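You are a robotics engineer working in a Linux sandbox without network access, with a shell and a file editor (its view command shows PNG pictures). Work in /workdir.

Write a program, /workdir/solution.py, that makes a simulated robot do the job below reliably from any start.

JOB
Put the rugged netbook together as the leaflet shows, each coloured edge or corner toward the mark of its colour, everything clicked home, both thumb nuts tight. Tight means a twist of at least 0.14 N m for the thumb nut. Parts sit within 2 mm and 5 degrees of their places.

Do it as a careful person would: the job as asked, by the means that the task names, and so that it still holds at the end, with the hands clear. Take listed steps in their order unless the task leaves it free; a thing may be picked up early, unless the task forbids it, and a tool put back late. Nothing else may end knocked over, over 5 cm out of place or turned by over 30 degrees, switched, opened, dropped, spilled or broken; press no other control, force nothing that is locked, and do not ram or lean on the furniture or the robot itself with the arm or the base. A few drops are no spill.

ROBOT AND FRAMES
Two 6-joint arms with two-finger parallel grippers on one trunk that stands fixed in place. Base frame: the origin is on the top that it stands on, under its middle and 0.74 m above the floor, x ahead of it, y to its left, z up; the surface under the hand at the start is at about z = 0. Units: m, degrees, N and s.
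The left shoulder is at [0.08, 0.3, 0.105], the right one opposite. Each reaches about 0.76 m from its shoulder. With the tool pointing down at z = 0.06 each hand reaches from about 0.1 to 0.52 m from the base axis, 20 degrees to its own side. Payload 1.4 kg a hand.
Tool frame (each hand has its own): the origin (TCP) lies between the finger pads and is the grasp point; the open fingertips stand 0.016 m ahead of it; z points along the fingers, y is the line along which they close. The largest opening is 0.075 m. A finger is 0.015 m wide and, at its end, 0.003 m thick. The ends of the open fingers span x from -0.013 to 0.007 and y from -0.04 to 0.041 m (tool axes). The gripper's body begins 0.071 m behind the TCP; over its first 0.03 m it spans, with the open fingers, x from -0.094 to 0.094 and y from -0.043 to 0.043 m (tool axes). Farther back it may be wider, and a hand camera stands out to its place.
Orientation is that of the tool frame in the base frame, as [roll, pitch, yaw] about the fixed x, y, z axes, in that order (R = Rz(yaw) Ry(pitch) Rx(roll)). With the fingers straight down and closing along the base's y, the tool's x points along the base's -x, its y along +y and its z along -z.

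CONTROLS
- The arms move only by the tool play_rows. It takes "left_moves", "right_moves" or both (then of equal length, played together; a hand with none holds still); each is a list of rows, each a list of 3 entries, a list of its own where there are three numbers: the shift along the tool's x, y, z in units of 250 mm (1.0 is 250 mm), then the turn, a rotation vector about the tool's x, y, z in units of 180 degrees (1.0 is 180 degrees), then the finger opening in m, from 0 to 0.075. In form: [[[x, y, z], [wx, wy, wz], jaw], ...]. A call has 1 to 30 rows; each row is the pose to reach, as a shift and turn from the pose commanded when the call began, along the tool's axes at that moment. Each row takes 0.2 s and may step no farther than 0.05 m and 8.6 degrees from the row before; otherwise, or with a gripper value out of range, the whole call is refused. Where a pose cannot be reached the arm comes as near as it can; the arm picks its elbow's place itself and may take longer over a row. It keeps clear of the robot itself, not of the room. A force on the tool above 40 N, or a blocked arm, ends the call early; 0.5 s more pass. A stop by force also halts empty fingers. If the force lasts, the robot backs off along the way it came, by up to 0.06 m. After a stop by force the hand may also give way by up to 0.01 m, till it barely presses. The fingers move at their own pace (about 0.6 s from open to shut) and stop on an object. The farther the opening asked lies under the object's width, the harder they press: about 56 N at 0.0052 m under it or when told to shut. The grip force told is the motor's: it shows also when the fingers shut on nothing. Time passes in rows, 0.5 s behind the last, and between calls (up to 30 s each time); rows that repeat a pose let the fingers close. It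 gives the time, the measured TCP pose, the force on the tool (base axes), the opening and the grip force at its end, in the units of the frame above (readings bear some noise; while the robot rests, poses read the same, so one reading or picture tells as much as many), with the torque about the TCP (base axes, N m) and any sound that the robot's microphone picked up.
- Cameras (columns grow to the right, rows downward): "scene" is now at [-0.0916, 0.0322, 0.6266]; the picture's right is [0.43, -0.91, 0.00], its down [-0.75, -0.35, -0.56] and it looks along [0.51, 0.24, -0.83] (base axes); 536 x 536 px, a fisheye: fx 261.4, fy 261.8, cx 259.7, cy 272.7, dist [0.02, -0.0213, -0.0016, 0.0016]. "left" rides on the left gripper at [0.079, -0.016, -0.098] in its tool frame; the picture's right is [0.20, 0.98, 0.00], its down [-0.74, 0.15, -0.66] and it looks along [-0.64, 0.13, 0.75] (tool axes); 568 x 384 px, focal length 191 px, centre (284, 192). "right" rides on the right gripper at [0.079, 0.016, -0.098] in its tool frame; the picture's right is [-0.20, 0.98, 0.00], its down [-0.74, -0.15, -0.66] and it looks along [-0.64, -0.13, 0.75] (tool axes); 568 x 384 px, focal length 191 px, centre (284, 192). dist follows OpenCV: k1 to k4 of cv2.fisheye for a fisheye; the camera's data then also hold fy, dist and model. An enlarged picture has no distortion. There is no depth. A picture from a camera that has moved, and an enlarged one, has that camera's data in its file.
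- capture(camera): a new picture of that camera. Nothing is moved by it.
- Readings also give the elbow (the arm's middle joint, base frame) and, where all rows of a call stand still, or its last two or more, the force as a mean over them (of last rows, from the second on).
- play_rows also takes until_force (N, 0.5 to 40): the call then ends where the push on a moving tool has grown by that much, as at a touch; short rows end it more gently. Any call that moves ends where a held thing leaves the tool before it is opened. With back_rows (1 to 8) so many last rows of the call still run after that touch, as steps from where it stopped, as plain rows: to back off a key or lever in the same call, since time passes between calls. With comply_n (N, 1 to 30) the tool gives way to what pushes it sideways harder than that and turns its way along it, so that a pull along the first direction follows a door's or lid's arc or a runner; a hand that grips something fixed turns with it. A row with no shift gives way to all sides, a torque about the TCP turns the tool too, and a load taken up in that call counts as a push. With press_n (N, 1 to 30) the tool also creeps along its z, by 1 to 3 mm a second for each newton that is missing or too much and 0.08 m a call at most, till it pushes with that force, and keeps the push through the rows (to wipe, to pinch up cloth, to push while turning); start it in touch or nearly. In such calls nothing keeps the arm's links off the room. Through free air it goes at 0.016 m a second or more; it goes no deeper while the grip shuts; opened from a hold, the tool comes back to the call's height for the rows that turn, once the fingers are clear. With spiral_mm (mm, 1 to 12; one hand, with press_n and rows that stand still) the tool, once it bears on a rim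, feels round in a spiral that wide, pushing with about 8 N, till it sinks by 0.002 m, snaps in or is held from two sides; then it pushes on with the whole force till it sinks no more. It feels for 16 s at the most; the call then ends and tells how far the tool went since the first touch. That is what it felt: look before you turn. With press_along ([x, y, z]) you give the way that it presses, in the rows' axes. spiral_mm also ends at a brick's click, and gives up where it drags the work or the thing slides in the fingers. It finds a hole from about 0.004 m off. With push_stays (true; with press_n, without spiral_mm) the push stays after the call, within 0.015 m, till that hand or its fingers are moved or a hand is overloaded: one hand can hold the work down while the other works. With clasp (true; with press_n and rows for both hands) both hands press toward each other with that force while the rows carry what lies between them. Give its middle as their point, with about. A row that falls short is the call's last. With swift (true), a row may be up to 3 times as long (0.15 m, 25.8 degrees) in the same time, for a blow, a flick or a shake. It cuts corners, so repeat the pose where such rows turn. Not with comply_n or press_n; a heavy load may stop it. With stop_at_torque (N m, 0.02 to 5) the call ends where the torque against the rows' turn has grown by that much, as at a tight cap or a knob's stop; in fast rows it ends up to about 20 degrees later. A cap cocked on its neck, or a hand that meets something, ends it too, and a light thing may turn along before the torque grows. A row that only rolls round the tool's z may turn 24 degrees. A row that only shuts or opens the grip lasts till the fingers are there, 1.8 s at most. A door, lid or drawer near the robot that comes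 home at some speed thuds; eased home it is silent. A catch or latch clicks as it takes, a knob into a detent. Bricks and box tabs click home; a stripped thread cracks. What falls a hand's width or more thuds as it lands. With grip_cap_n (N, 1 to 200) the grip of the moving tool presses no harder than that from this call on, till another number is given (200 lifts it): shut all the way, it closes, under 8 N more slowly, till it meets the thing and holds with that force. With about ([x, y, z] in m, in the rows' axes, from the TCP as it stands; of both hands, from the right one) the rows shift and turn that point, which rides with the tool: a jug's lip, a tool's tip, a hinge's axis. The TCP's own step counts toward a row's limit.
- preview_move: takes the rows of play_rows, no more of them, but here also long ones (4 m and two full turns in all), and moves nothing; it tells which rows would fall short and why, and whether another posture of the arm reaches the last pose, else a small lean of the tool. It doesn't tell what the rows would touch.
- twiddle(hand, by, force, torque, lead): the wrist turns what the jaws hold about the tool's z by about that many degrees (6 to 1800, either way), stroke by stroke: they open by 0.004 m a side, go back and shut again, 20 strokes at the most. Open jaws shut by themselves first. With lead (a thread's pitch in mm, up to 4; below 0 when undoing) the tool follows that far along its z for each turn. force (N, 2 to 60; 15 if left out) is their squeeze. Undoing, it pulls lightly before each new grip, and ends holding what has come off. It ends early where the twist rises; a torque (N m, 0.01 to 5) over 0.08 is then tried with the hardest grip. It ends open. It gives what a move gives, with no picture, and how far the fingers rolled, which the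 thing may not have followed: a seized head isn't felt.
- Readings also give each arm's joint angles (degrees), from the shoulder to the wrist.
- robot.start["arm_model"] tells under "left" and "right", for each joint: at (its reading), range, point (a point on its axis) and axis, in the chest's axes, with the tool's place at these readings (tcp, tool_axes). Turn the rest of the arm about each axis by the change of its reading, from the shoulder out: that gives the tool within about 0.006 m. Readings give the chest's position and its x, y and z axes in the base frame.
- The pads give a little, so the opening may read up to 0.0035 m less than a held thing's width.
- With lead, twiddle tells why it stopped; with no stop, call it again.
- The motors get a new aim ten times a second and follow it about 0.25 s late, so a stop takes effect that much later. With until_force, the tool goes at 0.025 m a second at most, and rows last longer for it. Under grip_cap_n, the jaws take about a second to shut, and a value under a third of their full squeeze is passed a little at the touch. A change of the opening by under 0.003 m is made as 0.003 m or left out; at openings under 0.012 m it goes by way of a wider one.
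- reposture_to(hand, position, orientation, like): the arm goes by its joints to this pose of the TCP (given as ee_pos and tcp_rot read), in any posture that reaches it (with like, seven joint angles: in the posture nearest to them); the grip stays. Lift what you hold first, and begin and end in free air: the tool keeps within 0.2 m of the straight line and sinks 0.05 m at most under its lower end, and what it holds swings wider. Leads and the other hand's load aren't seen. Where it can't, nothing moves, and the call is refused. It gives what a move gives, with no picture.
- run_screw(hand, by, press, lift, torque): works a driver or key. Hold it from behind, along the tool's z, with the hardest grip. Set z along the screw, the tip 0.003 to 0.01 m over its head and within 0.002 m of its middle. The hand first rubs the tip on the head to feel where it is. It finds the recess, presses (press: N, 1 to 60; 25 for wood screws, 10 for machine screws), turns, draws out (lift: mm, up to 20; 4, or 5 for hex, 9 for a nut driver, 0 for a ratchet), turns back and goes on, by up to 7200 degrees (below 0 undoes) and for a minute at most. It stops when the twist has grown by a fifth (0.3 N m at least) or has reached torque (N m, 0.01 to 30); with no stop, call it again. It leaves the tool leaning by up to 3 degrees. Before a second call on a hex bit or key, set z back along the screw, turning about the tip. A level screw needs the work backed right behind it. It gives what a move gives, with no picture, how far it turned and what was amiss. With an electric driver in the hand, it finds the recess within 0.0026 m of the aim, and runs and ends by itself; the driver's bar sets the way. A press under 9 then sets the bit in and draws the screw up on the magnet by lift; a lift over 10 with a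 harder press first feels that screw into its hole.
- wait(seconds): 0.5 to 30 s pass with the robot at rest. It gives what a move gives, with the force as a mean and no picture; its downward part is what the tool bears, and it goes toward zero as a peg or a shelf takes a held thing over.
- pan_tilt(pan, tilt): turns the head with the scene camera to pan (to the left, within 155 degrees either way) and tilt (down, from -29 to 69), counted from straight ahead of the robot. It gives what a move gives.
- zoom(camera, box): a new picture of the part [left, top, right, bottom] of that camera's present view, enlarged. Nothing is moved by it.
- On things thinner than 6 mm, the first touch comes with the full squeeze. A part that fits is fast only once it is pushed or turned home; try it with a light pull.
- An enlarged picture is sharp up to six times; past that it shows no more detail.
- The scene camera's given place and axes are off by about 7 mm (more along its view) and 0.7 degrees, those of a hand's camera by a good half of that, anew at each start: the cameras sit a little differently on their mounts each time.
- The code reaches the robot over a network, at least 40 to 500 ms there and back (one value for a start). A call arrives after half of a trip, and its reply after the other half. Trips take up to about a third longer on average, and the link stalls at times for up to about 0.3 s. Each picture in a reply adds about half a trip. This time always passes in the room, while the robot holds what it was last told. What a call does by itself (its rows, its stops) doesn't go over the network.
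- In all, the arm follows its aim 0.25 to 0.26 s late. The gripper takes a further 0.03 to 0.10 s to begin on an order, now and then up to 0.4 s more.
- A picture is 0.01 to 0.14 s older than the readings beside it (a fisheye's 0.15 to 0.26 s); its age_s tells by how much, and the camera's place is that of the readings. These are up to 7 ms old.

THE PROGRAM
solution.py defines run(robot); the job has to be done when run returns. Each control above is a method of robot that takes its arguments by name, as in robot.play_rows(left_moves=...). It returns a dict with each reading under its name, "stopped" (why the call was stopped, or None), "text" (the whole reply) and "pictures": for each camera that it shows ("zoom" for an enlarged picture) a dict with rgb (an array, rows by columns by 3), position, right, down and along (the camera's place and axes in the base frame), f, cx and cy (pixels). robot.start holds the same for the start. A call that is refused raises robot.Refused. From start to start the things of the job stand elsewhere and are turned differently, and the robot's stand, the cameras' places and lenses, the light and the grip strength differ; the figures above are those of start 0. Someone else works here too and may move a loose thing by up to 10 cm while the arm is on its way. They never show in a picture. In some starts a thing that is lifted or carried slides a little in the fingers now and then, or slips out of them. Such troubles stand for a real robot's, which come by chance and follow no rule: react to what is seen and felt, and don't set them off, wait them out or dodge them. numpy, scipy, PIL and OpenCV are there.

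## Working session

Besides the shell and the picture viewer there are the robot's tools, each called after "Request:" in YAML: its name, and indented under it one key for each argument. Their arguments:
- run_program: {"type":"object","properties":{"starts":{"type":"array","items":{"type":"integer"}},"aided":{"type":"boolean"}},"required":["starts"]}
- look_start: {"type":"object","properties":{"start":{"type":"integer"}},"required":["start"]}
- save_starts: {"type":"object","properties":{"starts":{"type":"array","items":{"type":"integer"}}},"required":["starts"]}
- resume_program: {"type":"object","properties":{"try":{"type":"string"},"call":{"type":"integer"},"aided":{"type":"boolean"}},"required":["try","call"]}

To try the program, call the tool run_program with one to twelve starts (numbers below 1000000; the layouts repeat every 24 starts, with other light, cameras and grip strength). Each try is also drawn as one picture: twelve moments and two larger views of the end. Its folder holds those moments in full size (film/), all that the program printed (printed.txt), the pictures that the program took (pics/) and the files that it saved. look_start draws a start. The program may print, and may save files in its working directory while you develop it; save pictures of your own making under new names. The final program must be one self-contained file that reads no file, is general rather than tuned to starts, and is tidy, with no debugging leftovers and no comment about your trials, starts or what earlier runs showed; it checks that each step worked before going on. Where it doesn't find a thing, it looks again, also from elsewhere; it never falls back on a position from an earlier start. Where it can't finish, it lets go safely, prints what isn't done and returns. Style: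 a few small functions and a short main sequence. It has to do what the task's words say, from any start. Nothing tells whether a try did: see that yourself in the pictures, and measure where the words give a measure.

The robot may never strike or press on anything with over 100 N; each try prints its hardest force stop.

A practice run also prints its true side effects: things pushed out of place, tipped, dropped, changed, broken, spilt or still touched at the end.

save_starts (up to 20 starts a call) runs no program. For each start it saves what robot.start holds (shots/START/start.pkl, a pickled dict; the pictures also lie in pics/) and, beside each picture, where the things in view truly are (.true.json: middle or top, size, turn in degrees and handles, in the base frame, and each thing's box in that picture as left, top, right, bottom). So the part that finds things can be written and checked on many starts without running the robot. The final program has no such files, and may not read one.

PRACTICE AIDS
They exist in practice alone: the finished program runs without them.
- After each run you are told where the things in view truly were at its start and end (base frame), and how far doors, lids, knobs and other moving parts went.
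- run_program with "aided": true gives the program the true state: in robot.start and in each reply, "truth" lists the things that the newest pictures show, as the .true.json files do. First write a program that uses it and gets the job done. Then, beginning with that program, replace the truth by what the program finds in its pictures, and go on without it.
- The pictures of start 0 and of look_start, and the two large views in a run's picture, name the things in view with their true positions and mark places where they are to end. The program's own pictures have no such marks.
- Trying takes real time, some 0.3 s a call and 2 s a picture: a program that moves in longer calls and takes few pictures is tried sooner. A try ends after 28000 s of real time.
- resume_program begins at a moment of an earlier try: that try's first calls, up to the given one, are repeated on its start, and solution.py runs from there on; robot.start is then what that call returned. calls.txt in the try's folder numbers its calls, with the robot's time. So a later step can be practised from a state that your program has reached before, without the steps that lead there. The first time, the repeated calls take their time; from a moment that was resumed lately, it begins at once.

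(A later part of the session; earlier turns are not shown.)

View /workdir/tmp/m0.png

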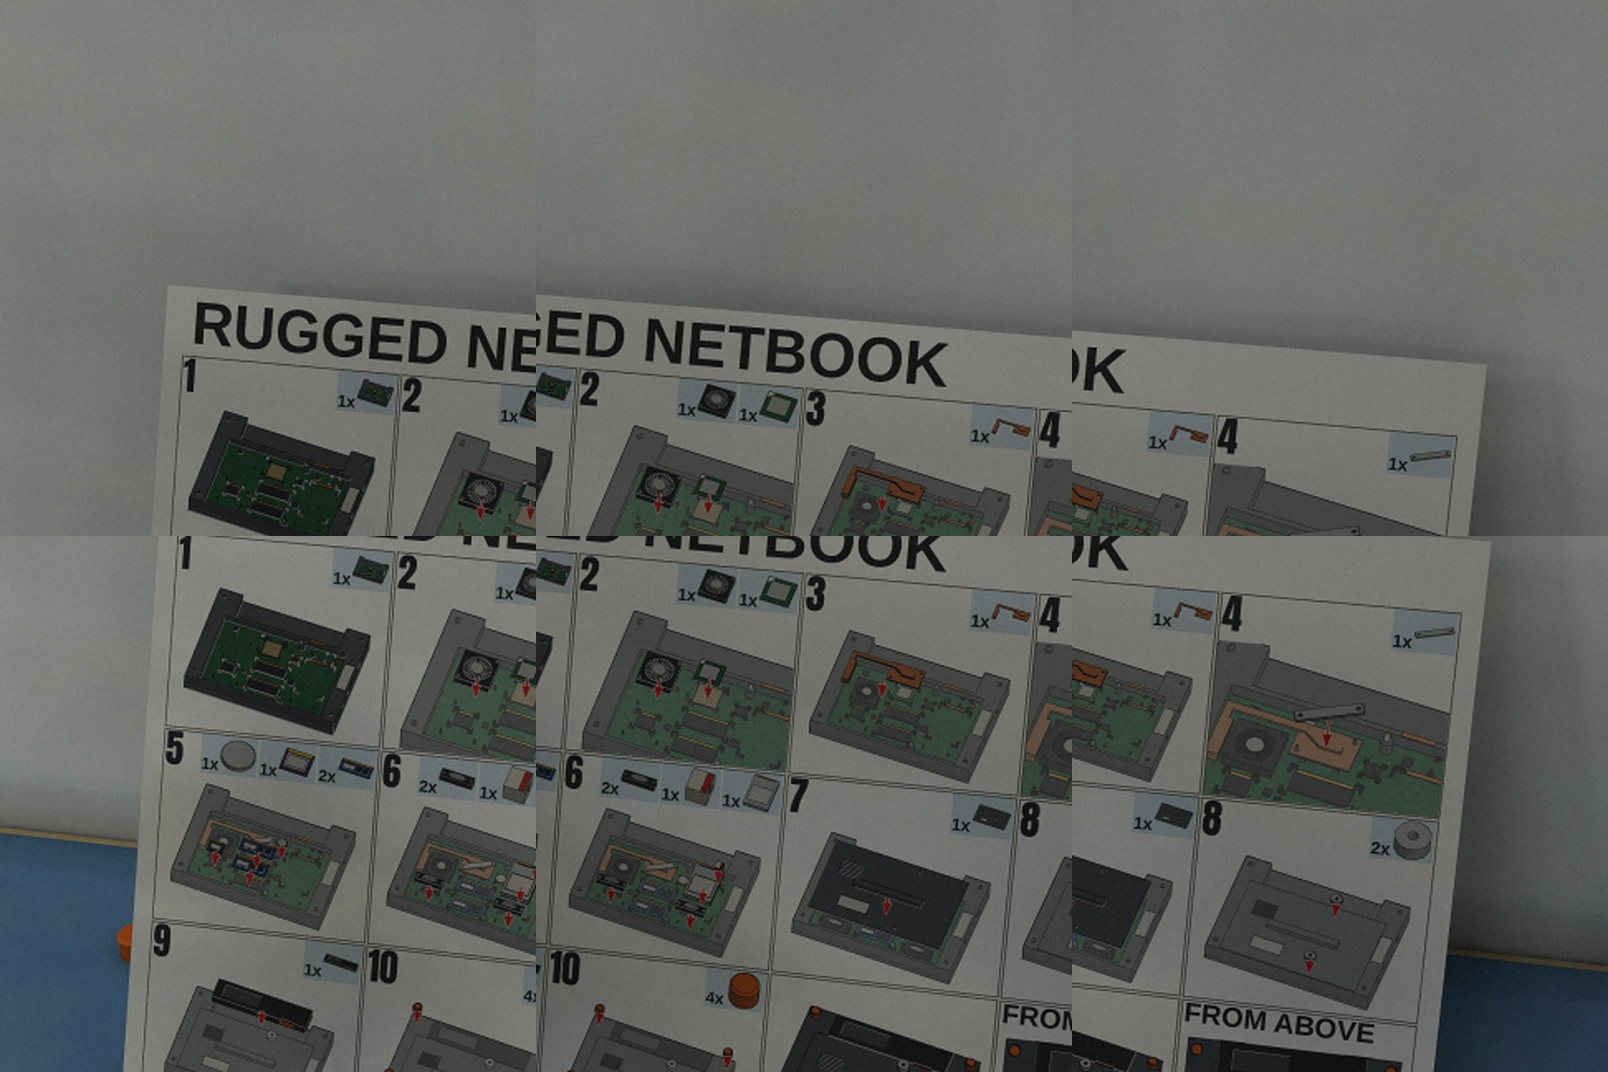

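```bash
cd /workdir; mkdir -p dev; cat > dev/kin.py <<'EOF'
import numpy as np
from scipy.spatial.transform import Rotation as Rot
def rotv(v): return Rot.from_rotvec(v).as_matrix()
def rz(d): return rotv([0,0,np.radians(d)])
def ry(d): return rotv([0,np.radians(d),0])
def rx(d): return rotv([np.radians(d),0,0])
def down(yaw=0,tilt=0):
    return rz(yaw)@ry(-tilt)@np.diag([-1.,1,-1])
class Kin:
    def __init__(s,start,h):
        m=start['arm_model'][h]; k=[0,1,3,4,5,6]
        s.at=np.radians(np.array(m['at'])[k]); s.rng=np.radians(np.array(m['range'])[k])
        s.pt=np.array(m['point'])[k]+start['chest position']; ax=np.array(m['axis'])[k]; s.ax=ax/np.linalg.norm(ax,axis=1)[:,None]
        s.tcp=np.array(m['tcp'])+start['chest position']; s.R=Rot.from_matrix(np.array(m['tool_axes']).T).as_matrix()
    def fk(s,q):
        R=np.eye(3); t=np.zeros(3); P=[];A=[]
        Rs=Rot.from_rotvec(s.ax*(q-s.at)[:,None]).as_matrix()
        for i in range(6):
            P.append(R@s.pt[i]+t);A.append(R@s.ax[i])
            t=t+R@(s.pt[i]-Rs[i]@s.pt[i]); R=R@Rs[i]
        p=R@s.tcp+t; P=np.array(P);A=np.array(A)
        return p,R@s.R,np.vstack([np.cross(A,p-P).T,A.T]),P
    def ik(s,p,R,q=None,margin=2):
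        if q is None:
            q=s.at.copy(); q[0]=np.arctan2(p[1]-s.pt[0,1],p[0]-s.pt[0,0])*s.ax[0,2]
        m=np.radians(margin)
        for it in range(40):
            p1,R1,J,_=s.fk(q)
            e=np.r_[p-p1,0.2*Rot.from_matrix(R@R1.T).as_rotvec()]; J=J*np.r_[1,1,1,.2,.2,.2][:,None]
            if np.linalg.norm(e)<1e-4: return q
            dq=np.linalg.solve(J.T@J+1e-4*np.eye(6),J.T@e); dq*=min(1,0.5/np.abs(dq).max())
            q=np.clip(q+dq,s.rng[:,0]+m,s.rng[:,1]-m)
        return None
EOF
python3 - <<'EOF'
import sys; sys.path.insert(0,'dev')
from kin import *
import pickle
st=pickle.load(open('shots/0/start.pkl','rb'))
k=Kin(st,'left')
print(np.array(st['arm_model']['left']['tool_axes']))
p,R,_,_=k.fk(np.radians([-36.6, 4.8, 88.8, 86.8, 89.5, -5.8])); print(p,Rot.from_matrix(R).as_euler('xyz',degrees=True))
for tilt in (0,15,30,45):
  for yaw in ((0,45,90,110) if tilt==0 else (0,)):
    print('tilt',tilt,'yaw',yaw)
    for z in (0.02,0.06,0.1,0.14,0.18,0.22):
        ok=[r for r in np.arange(0.06,0.8,0.01) if k.ik(np.array([0.06+r,0.3,z]),down(yaw,tilt)) is not None]
        print('  z',z,(round(min(ok),2),round(max(ok),2),len(ok)) if ok else None)
EOF
```

```text
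[[-0.9999 -0.0071  0.0087]
 [-0.0072  0.9998 -0.0159]
 [-0.0085 -0.016  -0.9998]]
[0.25494491 0.44840064 0.17237609] [-179.46209603   -0.34824903 -149.19400617]
tilt 0 yaw 0
  z 0.02 (np.float64(0.06), np.float64(0.46), 41)
  z 0.06 (np.float64(0.06), np.float64(0.44), 39)
  z 0.1 (np.float64(0.06), np.float64(0.4), 35)
  z 0.14 (np.float64(0.1), np.float64(0.34), 25)
  z 0.18 None
  z 0.22 None
tilt 0 yaw 45
  z 0.02 (np.float64(0.06), np.float64(0.47), 42)
  z 0.06 (np.float64(0.06), np.float64(0.45), 40)
  z 0.1 (np.float64(0.06), np.float64(0.41), 36)
  z 0.14 (np.float64(0.11), np.float64(0.36), 26)
  z 0.18 None
  z 0.22 None
tilt 0 yaw 90
  z 0.02 (np.float64(0.06), np.float64(0.5), 45)
  z 0.06 (np.float64(0.06), np.float64(0.48), 43)
  z 0.1 (np.float64(0.08), np.float64(0.44), 37)
  z 0.14 (np.float64(0.14), np.float64(0.39), 26)
  z 0.18 None
  z 0.22 None
tilt 0 yaw 110
  z 0.02 (np.float64(0.06), np.float64(0.52), 47)
  z 0.06 (np.float64(0.06), np.float64(0.49), 44)
  z 0.1 (np.float64(0.1), np.float64(0.46), 37)
  z 0.14 (np.float64(0.16), np.float64(0.4), 25)
  z 0.18 None
  z 0.22 None
tilt 15 yaw 0
  z 0.02 (np.float64(0.06), np.float64(0.53), 48)
  z 0.06 (np.float64(0.06), np.float64(0.51), 46)
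  z 0.1 (np.float64(0.06), np.float64(0.49), 44)
  z 0.14 (np.float64(0.07), np.float64(0.46), 40)
  z 0.18 (np.float64(0.12), np.float64(0.42), 31)
  z 0.22 (np.float64(0.2), np.float64(0.34), 15)
tilt 30 yaw 0
  z 0.02 (np.float64(0.06), np.float64(0.59), 54)
  z 0.06 (np.float64(0.06), np.float64(0.58), 53)
  z 0.1 (np.float64(0.06), np.float64(0.56), 51)
  z 0.14 (np.float64(0.06), np.float64(0.54), 49)
  z 0.18 (np.float64(0.08), np.float64(0.51), 44)
  z 0.22 (np.float64(0.11), np.float64(0.48), 38)
tilt 45 yaw 0
  z 0.02 (np.float64(0.13), np.float64(0.66), 54)
  z 0.06 (np.float64(0.11), np.float64(0.65), 55)
  z 0.1 (np.float64(0.08), np.float64(0.63), 56)
  z 0.14 (np.float64(0.06), np.float64(0.61), 56)
  z 0.18 (np.float64(0.06), np.float64(0.59), 54)
  z 0.22 (np.float64(0.07), np.float64(0.56), 50)
```

```bash
cd /workdir; cat > dev/bot0.py <<'EOF'
import numpy as np, time, pickle
from kin import *
def pose(r,h):
    return np.array(r[h+'_ee_pos']), Rot.from_euler('xyz',r[h+'_tcp_rot'],degrees=True).as_matrix()
def logv(R): return Rot.from_matrix(R).as_rotvec()
class Arm:
    def __init__(s,robot,h):
        s.robot=robot; s.h=h; s.k=Kin(robot.start,h); s.r=robot.start
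        s.cp,s.cR=pose(s.r,h); s.jaw=s.r[h+'_width']
    def q(s): return np.radians(np.array(s.r[s.h+'_joint angles'])[[0,1,3,4,5,6]])
    def pose(s): return pose(s.r,s.h)
    def play(s,poses,jaw=None,**kw):
        if jaw is not None: s.jaw=jaw
        for i in range(0,len(poses),30):
            ch=poses[i:i+30]
            rows=[[list(s.cR.T@(p-s.cp)/.25),list(logv(s.cR.T@R)/np.pi),float(s.jaw)] for p,R in ch]
            s.r=s.robot.play_rows(**{s.h+'_moves':rows},**kw)
            s.cp,s.cR=ch[-1]
            if s.r['stopped']:
                print('STOP',s.r['stopped']); s.cp,s.cR=s.pose(); break
        return s.r
    def line(s,p,R=None,step=0.03,**kw):
        R=s.cR if R is None else R; p=np.array(p,float)
        w=logv(s.cR.T@R); n=int(max(1,np.ceil(np.linalg.norm(p-s.cp)/step),np.ceil(np.degrees(np.linalg.norm(w))/7)))
        return s.play([(s.cp+(p-s.cp)*k/n,s.cR@rotv(w*k/n)) for k in range(1,n+1)],**kw)
    def joint(s,p,R,**kw):
        p=np.array(p,float)
        q0=s.k.ik(s.cp,s.cR,s.q(),margin=0); q1=s.k.ik(p,R)
        if q1 is None: print('NO IK',s.h,p); return None
        if q0 is None: q0=s.q()
        n=1
        while True:
            P=[s.k.fk(q0+(q1-q0)*k/n)[:2] for k in range(n+1)]; P[0]=(s.cp,s.cR); P[-1]=(p,R)
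            if all(np.linalg.norm(a[0]-b[0])<.04 and np.linalg.norm(logv(a[1].T@b[1]))<np.radians(8) for a,b in zip(P,P[1:])): break
            n+=1
        r=s.play(P[1:],**kw); s.rep(); return r
    def rep(s,tag=''):
        p,R=s.pose()
        print(tag,s.h,'t',s.r['t'],'err',np.round((p-s.cp)*1000,1),np.round(np.degrees(logv(R@s.cR.T)),1),'F',s.r[s.h+'_ft_force'],'w',s.r[s.h+'_width'],np.round(np.degrees(s.q()),1))
EOF
cat > solution.py <<'EOF'
import sys; sys.path.insert(0,'/workdir/dev')
from bot0 import *
def run(robot):
    L=Arm(robot,'left')
    L.line([0.36,0.29,0.16],down(0,15))
    for y in (0.26,0.12):
        L.joint([0.46,y,0.22],down(0,48))
        robot.capture(camera='left')
        for b in ([130,0,320,128],[280,0,470,128],[130,90,320,218],[280,90,470,218]):
            robot.zoom(camera='left',box=b)
        L.joint([0.44,y,0.14],down(0,48))
        robot.capture(camera='left')
        for b in ([130,0,320,128],[280,0,470,128]):
            robot.zoom(camera='left',box=b)
EOF
```

```text
(no output)
```

Request:
run_program:
  starts: [0]

```text
start 0: the program ran to its end; ended at 8 s after 21 calls; force stops 0; side effects: none; picture: runs/004_start0/film.png
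truly, at the start (base frame, m): processor middle [0.176, -0.091, 0.014], turned 7.0 degrees; blower fan middle [0.487, 0.285, 0.006], turned 106.0 degrees; copper heat sink middle [0.374, -0.286, 0.009], turned 82.0 degrees; slim disk middle [0.499, 0.421, 0.005], turned 0.0 degrees; charging inlet middle [0.479, -0.025, 0.006], turned -136.0 degrees; speaker middle [0.139, 0.057, 0.006], turned -3.0 degrees; speaker middle [0.468, 0.171, 0.006], turned 124.0 degrees; service cover middle [0.15, 0.533, 0.006], turned -101.0 degrees; spring clip middle [0.215, -0.272, 0.014], turned -23.0 degrees; blue memory board middle [0.245, -0.102, 0.014], turned -83.0 degrees; blue memory board middle [0.258, -0.206, 0.014], turned -83.0 degrees; wireless card middle [0.185, -0.16, 0.014], turned -83.0 degrees; coin cell middle [0.193, -0.22, 0.014], turned -83.0 degrees; netbook battery middle [0.416, 0.479, 0.01], turned -90.0 degrees; rubber foot middle [0.32, 0.336, 0.007], turned -8.0 degrees; rubber foot middle [0.66, 0.398, 0.007], turned -59.0 degrees
truly, at the end (base frame, m): processor middle [0.176, -0.091, 0.014], turned 7.0 degrees; blower fan middle [0.487, 0.285, 0.006], turned 106.0 degrees; copper heat sink middle [0.374, -0.286, 0.009], turned 82.0 degrees; slim disk middle [0.499, 0.421, 0.005], turned 0.0 degrees; charging inlet middle [0.479, -0.025, 0.006], turned -136.0 degrees; speaker middle [0.139, 0.057, 0.006], turned -3.0 degrees; speaker middle [0.468, 0.171, 0.006], turned 124.0 degrees; service cover middle [0.15, 0.533, 0.006], turned -101.0 degrees; spring clip middle [0.215, -0.272, 0.014], turned -23.0 degrees; blue memory board middle [0.245, -0.102, 0.014], turned -83.0 degrees; blue memory board middle [0.258, -0.206, 0.014], turned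 -83.0 degrees; wireless card middle [0.185, -0.16, 0.014], turned -83.0 degrees; coin cell middle [0.193, -0.22, 0.014], turned -83.0 degrees; thumb nut middle [0.573, -0.216, 0.005], turned -85.0 degrees; netbook battery middle [0.416, 0.479, 0.01], turned -90.0 degrees; rubber foot middle [0.561, 0.511, 0.007], turned 170.0 degrees
 left t 2.8 err [-1.3 -1.5 -6.8] [ 0.2  2.3 -1.2] F [4.8, 0.6, 3.2] w 0.075 [ 7.4 -1.8 95.4 40.8 94.5  4.2]
 left t 4.5 err [ -6.1   2.2 -10.8] [ 0.5  3.6 -0.9] F [4.2, 0.4, 0.2] w 0.075 [  7.4  -6.5 118.3  24.   94.9   4.4]
 left t 6.4 err [ 1.3 -5.1  5. ] [-1.3 -1.3 -2.1] F [-3.8, 2.5, -4.3] w 0.075 [ 30.4   7.   85.   41.9 110.3  20.2]
 left t 8.2 err [ -4.9   1.8 -15.1] [ 1.9  3.9 -0.9] F [4.5, -2.2, 0.6] w 0.075 [ 32.    5.8 106.1  29.  112.2  22.3]
```

```bash
cd /workdir; cat > dev/mont.py <<'EOF'
import sys,glob
from PIL import Image, ImageDraw
def mont(fs,out,cols=3,rot=False,gain=1.0,scale=1):
    ims=[Image.open(f).convert('RGB') for f in fs]
    if scale!=1: ims=[i.resize((int(i.width*scale),int(i.height*scale)),Image.LANCZOS) for i in ims]
    w=max(i.width for i in ims);h=max(i.height for i in ims)
    rows=(len(ims)+cols-1)//cols
    M=Image.new('RGB',(w*cols,h*rows))
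    for k,(i,f) in enumerate(zip(ims,fs)):
        if rot: i=i.rotate(180)
        if gain!=1: i=i.point(lambda v:min(255,int(255*(v/255)**(1/gain))))
        ImageDraw.Draw(i).text((2,2),f.split('/')[-1],fill=(255,255,0))
        M.paste(i,(w*(k%cols),h*(k//cols)))
    M.save(out)
if __name__=='__main__':
    import argparse
    a=argparse.ArgumentParser(); a.add_argument('fs',nargs='+'); a.add_argument('-o',default='/workdir/tmp/m0.png'); a.add_argument('-c',type=int,default=3); a.add_argument('-r',action='store_true'); a.add_argument('-g',type=float,default=1); a.add_argument('-s',type=float,default=1)
    a=a.parse_args(); mont(a.fs,a.o,a.c,a.r,a.g,a.s)
EOF
ls runs/004_start0/pics/*.png | tr '\n' ' '; python3 dev/mont.py -r -g 1.4 runs/004_start0/pics/00[3-9]*.png runs/004_start0/pics/01[01]*.png
```

```text
runs/004_start0/pics/000_left.png runs/004_start0/pics/000_right.png runs/004_start0/pics/000_scene.png runs/004_start0/pics/003_left.png runs/004_start0/pics/004_zoom.png runs/004_start0/pics/005_zoom.png runs/004_start0/pics/006_zoom.png runs/004_start0/pics/007_zoom.png runs/004_start0/pics/009_left.png runs/004_start0/pics/010_zoom.png runs/004_start0/pics/011_zoom.png runs/004_start0/pics/014_left.png runs/004_start0/pics/015_zoom.png runs/004_start0/pics/016_zoom.png runs/004_start0/pics/017_zoom.png runs/004_start0/pics/018_zoom.png runs/004_start0/pics/020_left.png runs/004_start0/pics/021_zoom.png runs/004_start0/pics/022_zoom.png 
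```

View /workdir/tmp/m0.png

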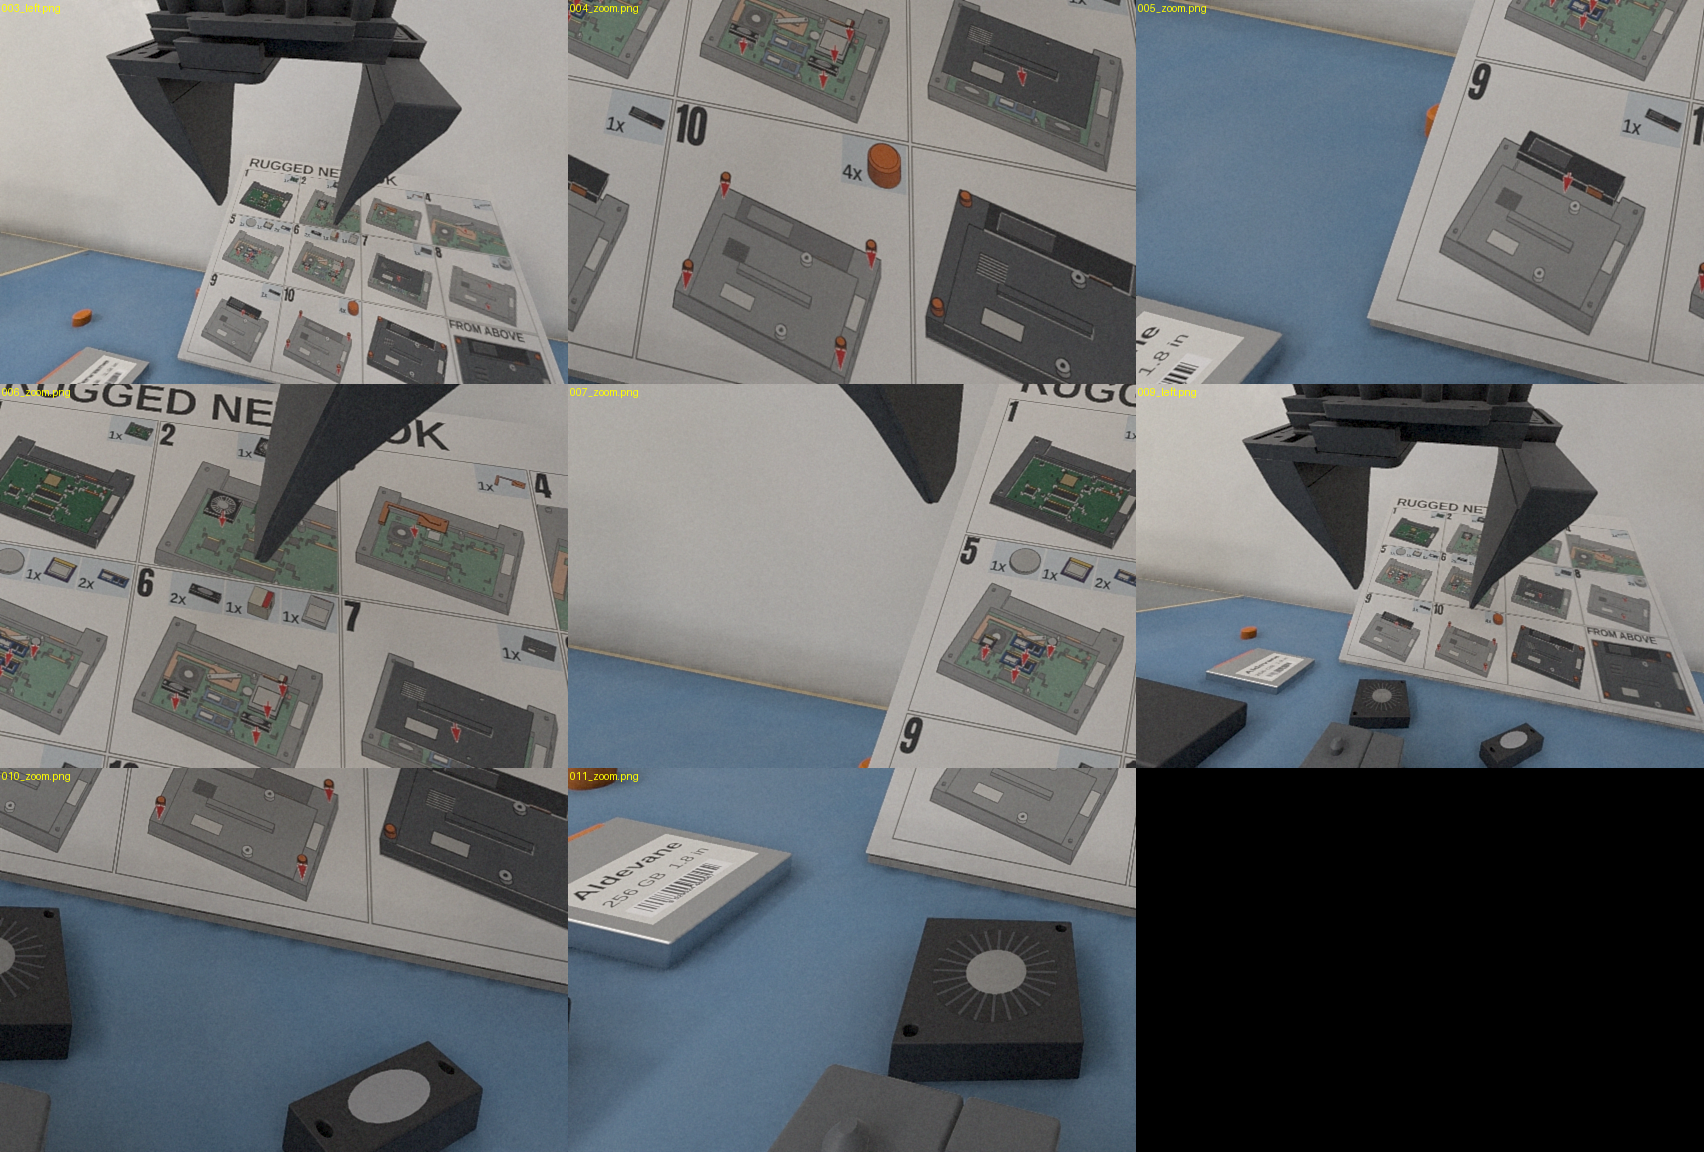

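```bash
cd /workdir; cat >> dev/bot0.py <<'EOF'
def camR(p): return np.array([p['right'],p['down'],p['along']])
def proj(p,X):
    c=(np.atleast_2d(X)-p['position'])@camR(p).T
    return np.c_[p['f']*c[:,0]/c[:,2]+p['cx'],p['f']*c[:,1]/c[:,2]+p['cy']]
def zoom_at(robot,h,base,X,z=6):
    u,v=proj(base,X)[0]; w,hh=568/z/2,384/z/2
    u=np.clip(u,w,568-w); v=np.clip(v,hh,384-hh)
    return robot.zoom(camera=h,box=[float(u-w),float(v-hh),float(u+w),float(v+hh)])['pictures']['zoom']
EOF
cat > solution.py <<'EOF'
import sys; sys.path.insert(0,'/workdir/dev')
from bot0 import *
def run(robot):
    L=Arm(robot,'left')
    L.line([0.36,0.29,0.16],down(0,15))
    L.joint([0.46,0.26,0.22],down(0,48))
    for y in (0.28,0.14):
        L.joint([0.52,y,0.29],down(0,50))
        b=robot.capture(camera='left')['pictures']['left']
        for z,x in ((0.20,0.665),(0.125,0.62)):
            for dy in (0.05,-0.05):
                zoom_at(robot,'left',b,[x,y+dy-0.01,z],3.5)
    L.joint([0.46,0.14,0.22],down(0,48))
    b=robot.capture(camera='left')['pictures']['left']
    for dy in (0.14,0.03):
        zoom_at(robot,'left',b,[0.57,dy,0.04],3.5)
EOF
```

```text
(no output)
```

Request:
run_program:
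  starts: [0]

```text
start 0: the program ran to its end; ended at 8 s after 18 calls; force stops 0; side effects: none; picture: runs/005_start0/film.png
truly, at the start (base frame, m): processor middle [0.176, -0.091, 0.014], turned 7.0 degrees; blower fan middle [0.487, 0.285, 0.006], turned 106.0 degrees; copper heat sink middle [0.374, -0.286, 0.009], turned 82.0 degrees; slim disk middle [0.499, 0.421, 0.005], turned 0.0 degrees; charging inlet middle [0.479, -0.025, 0.006], turned -136.0 degrees; speaker middle [0.139, 0.057, 0.006], turned -3.0 degrees; speaker middle [0.468, 0.171, 0.006], turned 124.0 degrees; service cover middle [0.15, 0.533, 0.006], turned -101.0 degrees; spring clip middle [0.215, -0.272, 0.014], turned -23.0 degrees; blue memory board middle [0.245, -0.102, 0.014], turned -83.0 degrees; blue memory board middle [0.258, -0.206, 0.014], turned -83.0 degrees; wireless card middle [0.185, -0.16, 0.014], turned -83.0 degrees; coin cell middle [0.193, -0.22, 0.014], turned -83.0 degrees; netbook battery middle [0.416, 0.479, 0.01], turned -90.0 degrees; rubber foot middle [0.32, 0.336, 0.007], turned -8.0 degrees; rubber foot middle [0.66, 0.398, 0.007], turned -59.0 degrees
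truly, at the end (base frame, m): processor middle [0.176, -0.091, 0.014], turned 7.0 degrees; blower fan middle [0.487, 0.285, 0.006], turned 106.0 degrees; copper heat sink middle [0.374, -0.286, 0.009], turned 82.0 degrees; slim disk middle [0.499, 0.421, 0.005], turned 0.0 degrees; charging inlet middle [0.479, -0.025, 0.006], turned -136.0 degrees; speaker middle [0.139, 0.057, 0.006], turned -3.0 degrees; speaker middle [0.468, 0.171, 0.006], turned 124.0 degrees; service cover middle [0.15, 0.533, 0.006], turned -101.0 degrees; spring clip middle [0.215, -0.272, 0.014], turned -23.0 degrees; blue memory board middle [0.245, -0.102, 0.014], turned -83.0 degrees; blue memory board middle [0.258, -0.206, 0.014], turned -83.0 degrees; wireless card middle [0.185, -0.16, 0.014], turned -83.0 degrees; coin cell middle [0.193, -0.22, 0.014], turned -83.0 degrees; netbook battery middle [0.416, 0.479, 0.01], turned -90.0 degrees; rubber foot middle [0.561, 0.511, 0.007], turned 170.0 degrees; leaflet middle [0.638, 0.15, 0.133], turned -90.0 degrees
 left t 2.8 err [-2.2 -1.1 -6.6] [-0.   2.3 -1.2] F [4.6, 0.8, 3.2] w 0.075 [ 7.2 -2.  95.7 40.8 94.3  4.3]
 left t 3.9 err [2.7 1.9 7.2] [-0.2 -2.5  1.1] F [-3.9, -1.7, -4.5] w 0.075 [ 3.1 12.  64.6 50.9 93.2  2.7]
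 left t 5.9 err [-1.8 -5.9  4.1] [-0.7 -0.6 -2.4] F [-5.9, 2.4, -6.5] w 0.075 [ 24.1  22.9  48.6  59.8 106.1  14.6]
 left t 7.6 err [ -4.3   0.1 -10.4] [ 1.2  3.1 -1.1] F [2.6, -1.4, 2.3] w 0.075 [ 27.5   7.   86.1  45.5 109.1  18.6]
```

```bash
cd /workdir; python3 dev/mont.py -r -g 1.4 -c 3 $(ls runs/005_start0/pics/*.png | grep -v 000_ | head -12)
```

```text
(no output)
```

View /workdir/tmp/m0.png

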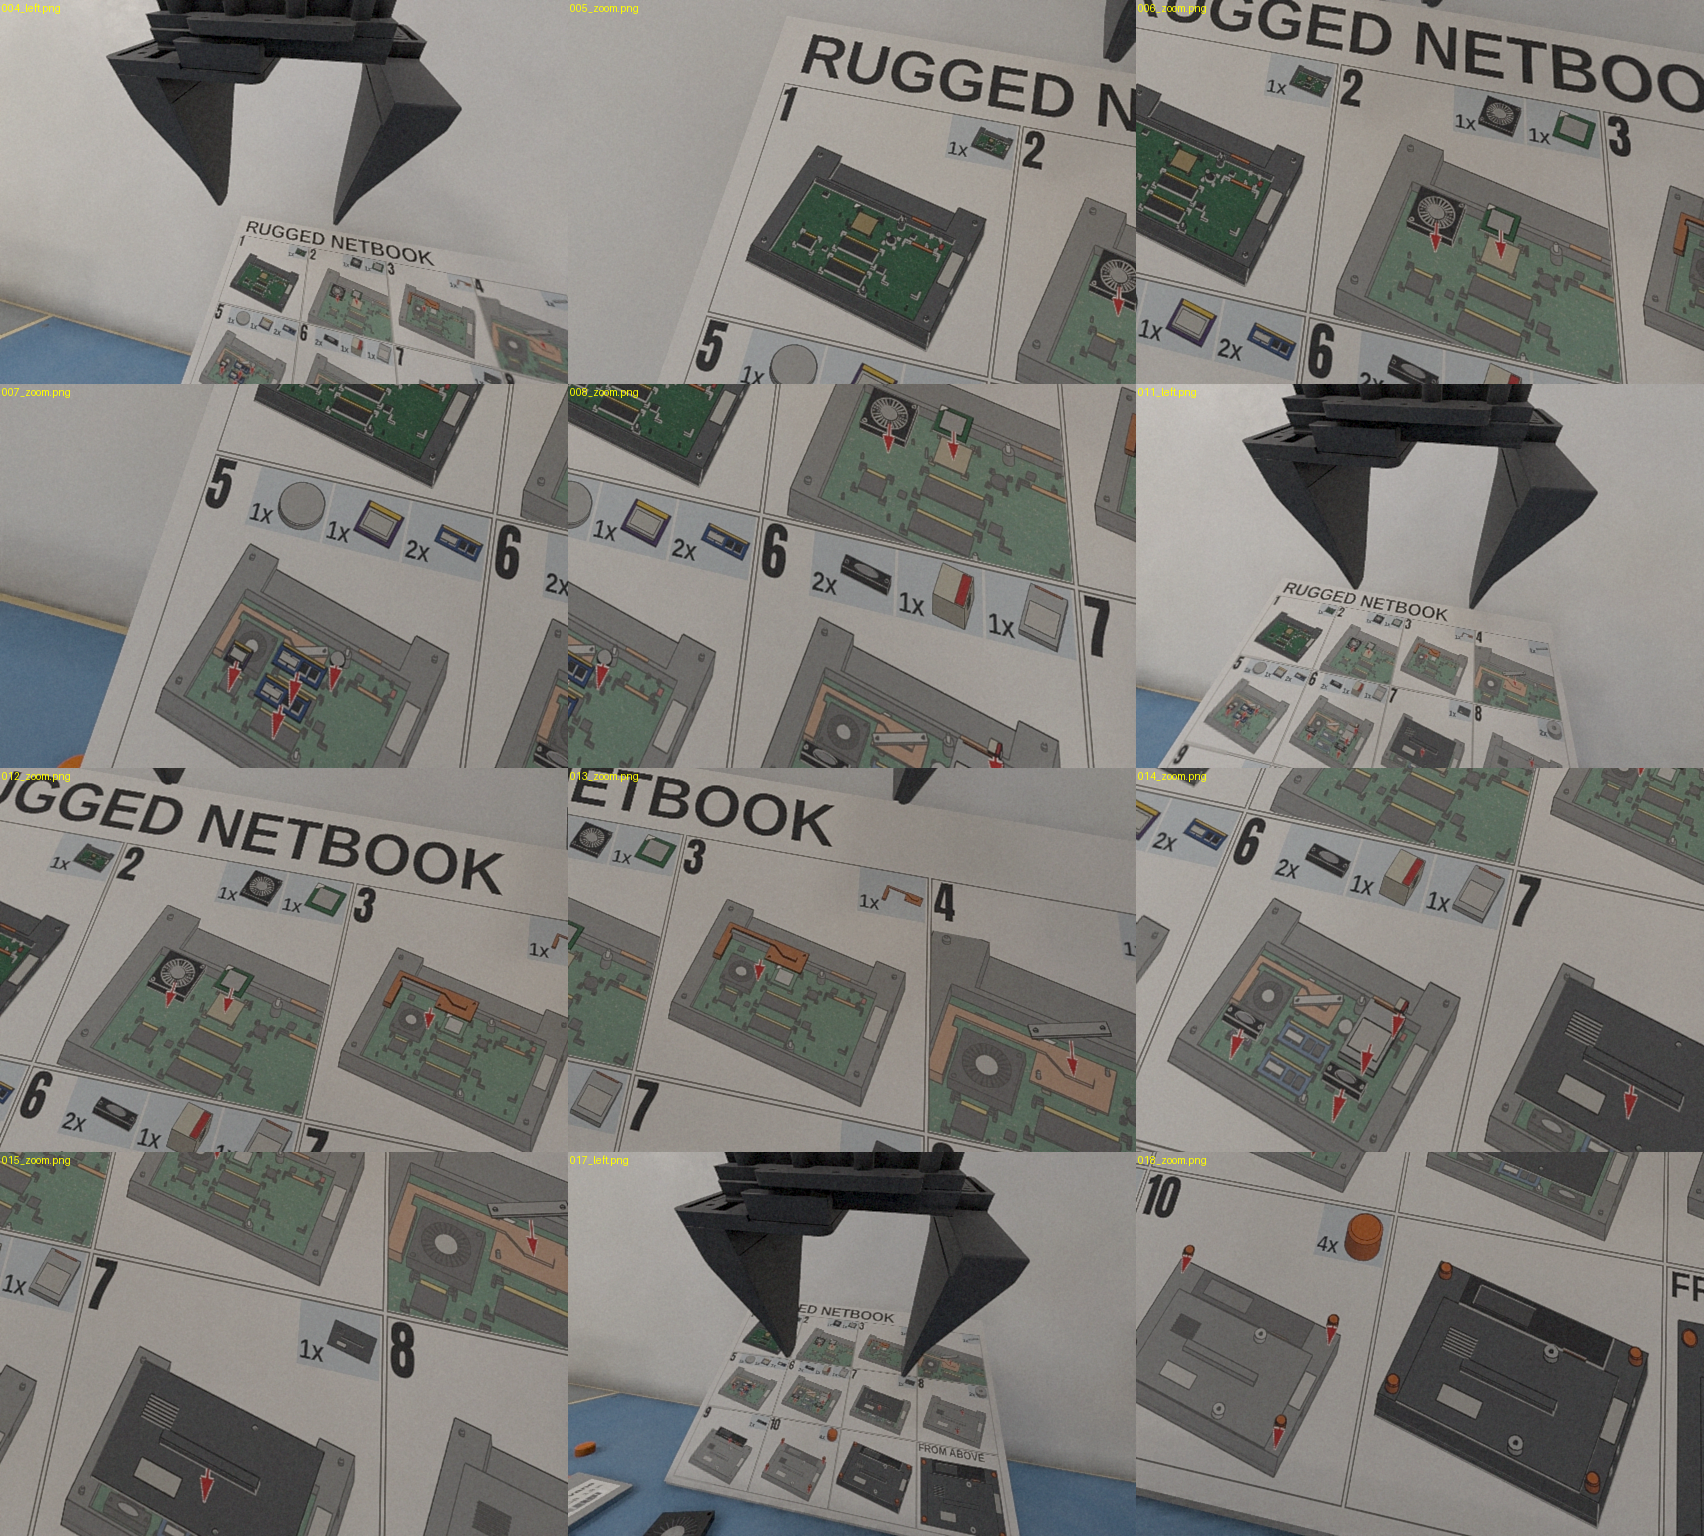

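```bash
cd /workdir; cat > solution.py <<'EOF'
import sys; sys.path.insert(0,'/workdir/dev')
from bot0 import *
def tiles(robot,h,z=3,x0=0,x1=568,y0=0,y1=190):
    b=robot.capture(camera=h)['pictures'][h]
    w,hh=568/z,384/z
    for v in np.linspace(y0,y1-hh,int(np.ceil((y1-y0)/hh))):
        for u in np.linspace(x0,x1-w,int(np.ceil((x1-x0)/w-1e-6))):
            robot.zoom(camera=h,box=[float(u),float(v),float(u+w),float(v+hh)])
def run(robot):
    L=Arm(robot,'left')
    for p,yaw,t in (([0.34,0.15,0.13],0,-5),([0.30,0.22,0.085],0,-10),([0.30,0.09,0.085],0,-10),([0.37,0.22,0.085],0,0),([0.37,0.09,0.085],0,0),([0.31,0.15,0.09],-90,0),([0.31,0.06,0.09],-90,0),([0.31,0.17,0.09],60,0),([0.25,0.15,0.09],-140,0),([0.27,0.15,0.08],0,20)):
        if L.joint(p,down(yaw,t)) is None: continue
        robot.wait(seconds=0.5)
        tiles(robot,'left',4,71,497,0,190)
EOF
```

```text
(no output)
```

Request:
run_program:
  starts: [0]

```text
start 0: the program ran to its end; ended at 44 s after 90 calls; force stops 0; side effects: none; picture: runs/006_start0/film.png
truly, at the start (base frame, m): processor middle [0.176, -0.091, 0.014], turned 7.0 degrees; blower fan middle [0.487, 0.285, 0.006], turned 106.0 degrees; copper heat sink middle [0.374, -0.286, 0.009], turned 82.0 degrees; slim disk middle [0.499, 0.421, 0.005], turned 0.0 degrees; charging inlet middle [0.479, -0.025, 0.006], turned -136.0 degrees; speaker middle [0.139, 0.057, 0.006], turned -3.0 degrees; speaker middle [0.468, 0.171, 0.006], turned 124.0 degrees; service cover middle [0.15, 0.533, 0.006], turned -101.0 degrees; spring clip middle [0.215, -0.272, 0.014], turned -23.0 degrees; blue memory board middle [0.245, -0.102, 0.014], turned -83.0 degrees; blue memory board middle [0.258, -0.206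, 0.014], turned -83.0 degrees; wireless card middle [0.185, -0.16, 0.014], turned -83.0 degrees; coin cell middle [0.193, -0.22, 0.014], turned -83.0 degrees; netbook battery middle [0.416, 0.479, 0.01], turned -90.0 degrees; rubber foot middle [0.32, 0.336, 0.007], turned -8.0 degrees; rubber foot middle [0.66, 0.398, 0.007], turned -59.0 degrees
truly, at the end (base frame, m): processor middle [0.176, -0.091, 0.014], turned 7.0 degrees; blower fan middle [0.487, 0.285, 0.006], turned 106.0 degrees; copper heat sink middle [0.374, -0.286, 0.009], turned 82.0 degrees; slim disk middle [0.499, 0.421, 0.005], turned 0.0 degrees; charging inlet middle [0.479, -0.025, 0.006], turned -136.0 degrees; speaker middle [0.139, 0.057, 0.006], turned -3.0 degrees; speaker middle [0.468, 0.171, 0.006], turned 124.0 degrees; service cover middle [0.15, 0.533, 0.006], turned -101.0 degrees; spring clip middle [0.215, -0.272, 0.014], turned -23.0 degrees; blue memory board middle [0.245, -0.102, 0.014], turned -83.0 degrees; blue memory board middle [0.258, -0.206, 0.014], turned -83.0 degrees; wireless card middle [0.185, -0.16, 0.014], turned -83.0 degrees; coin cell middle [0.193, -0.22, 0.014], turned -83.0 degrees; thumb nut middle [0.527, -0.218, 0.005], turned -83.0 degrees; thumb nut middle [0.573, -0.216, 0.005], turned -85.0 degrees; netbook battery middle [0.416, 0.479, 0.01], turned -90.0 degrees
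 left t 1.6 err [ 4.6  1.1 -9.3] [ 0.7 -0.1 -1.5] F [4.3, -2.0, 0.3] w 0.075 [23.9 24.5 76.7 83.6 88.7 22.4]
 left t 4.7 err [-2.3  0.5 -2.3] [1.8 2.  0.8] F [4.5, -1.4, 0.4] w 0.075 [14.8 16.3 98.8 76.9 88.5 15.7]
 left t 7.9 err [1.2 3.4 0.5] [-0.3 -1.6 -1.9] F [-5.0, 2.8, -2.1] w 0.075 [34.  24.8 85.3 76.9 85.3 31.8]
 left t 11.1 err [-1.5 -5.4 -2.7] [-0.3  1.9  2. ] F [5.6, -0.5, 0.6] w 0.075 [13.  22.1 88.2 71.5 89.2 15. ]
 left t 14.3 err [ 1.7 -2.6  2.3] [-1.1 -0.8 -1.4] F [-5.1, 1.1, -2.1] w 0.075 [30.8 31.5 72.8 74.5 89.4 29.3]
 left t 19.1 err [-1.1  0.2 -3. ] [0.6 1.6 2.7] F [4.2, -1.9, 1.8] w 0.075 [ 37.4  11.8 100.3  69.4  89.4 -49.9]
 left t 22.1 err [-0.2 -1.5  1.3] [-1.2 -0.2 -1.2] F [-4.4, 3.7, -1.9] w 0.075 [ 48.7  22.9  84.5  71.6  89.4 -42.5]
 left t 28.5 err [-0.3 -1.9 -1.5] [-0.2  1.2 -1.8] F [4.5, -2.3, 1.3] w 0.075 [ 18.8   5.3 107.5  68.3  89.5  77. ]
 left t 36.1 err [ 1.3 -0.6  0.1] [-0.2  0.6  2.7] F [3.2, -2.2, 0.7] w 0.075 [ 48.2  -6.1 118.2  68.1  89.4 -89.1]
 left t 42.1 err [-2.9 -1.6  0.2] [ 0.5  1.7 -2.7] F [2.5, -3.2, 1.4] w 0.075 [ 37.8  -8.5 122.   51.5 100.7  33.5]
```

```bash
cd /workdir; python3 dev/mont.py -r -g 1.4 -c 3 $(ls runs/006_start0/pics/*left.png | grep -v 000_ | head -12)
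```

```text
(no output)
```

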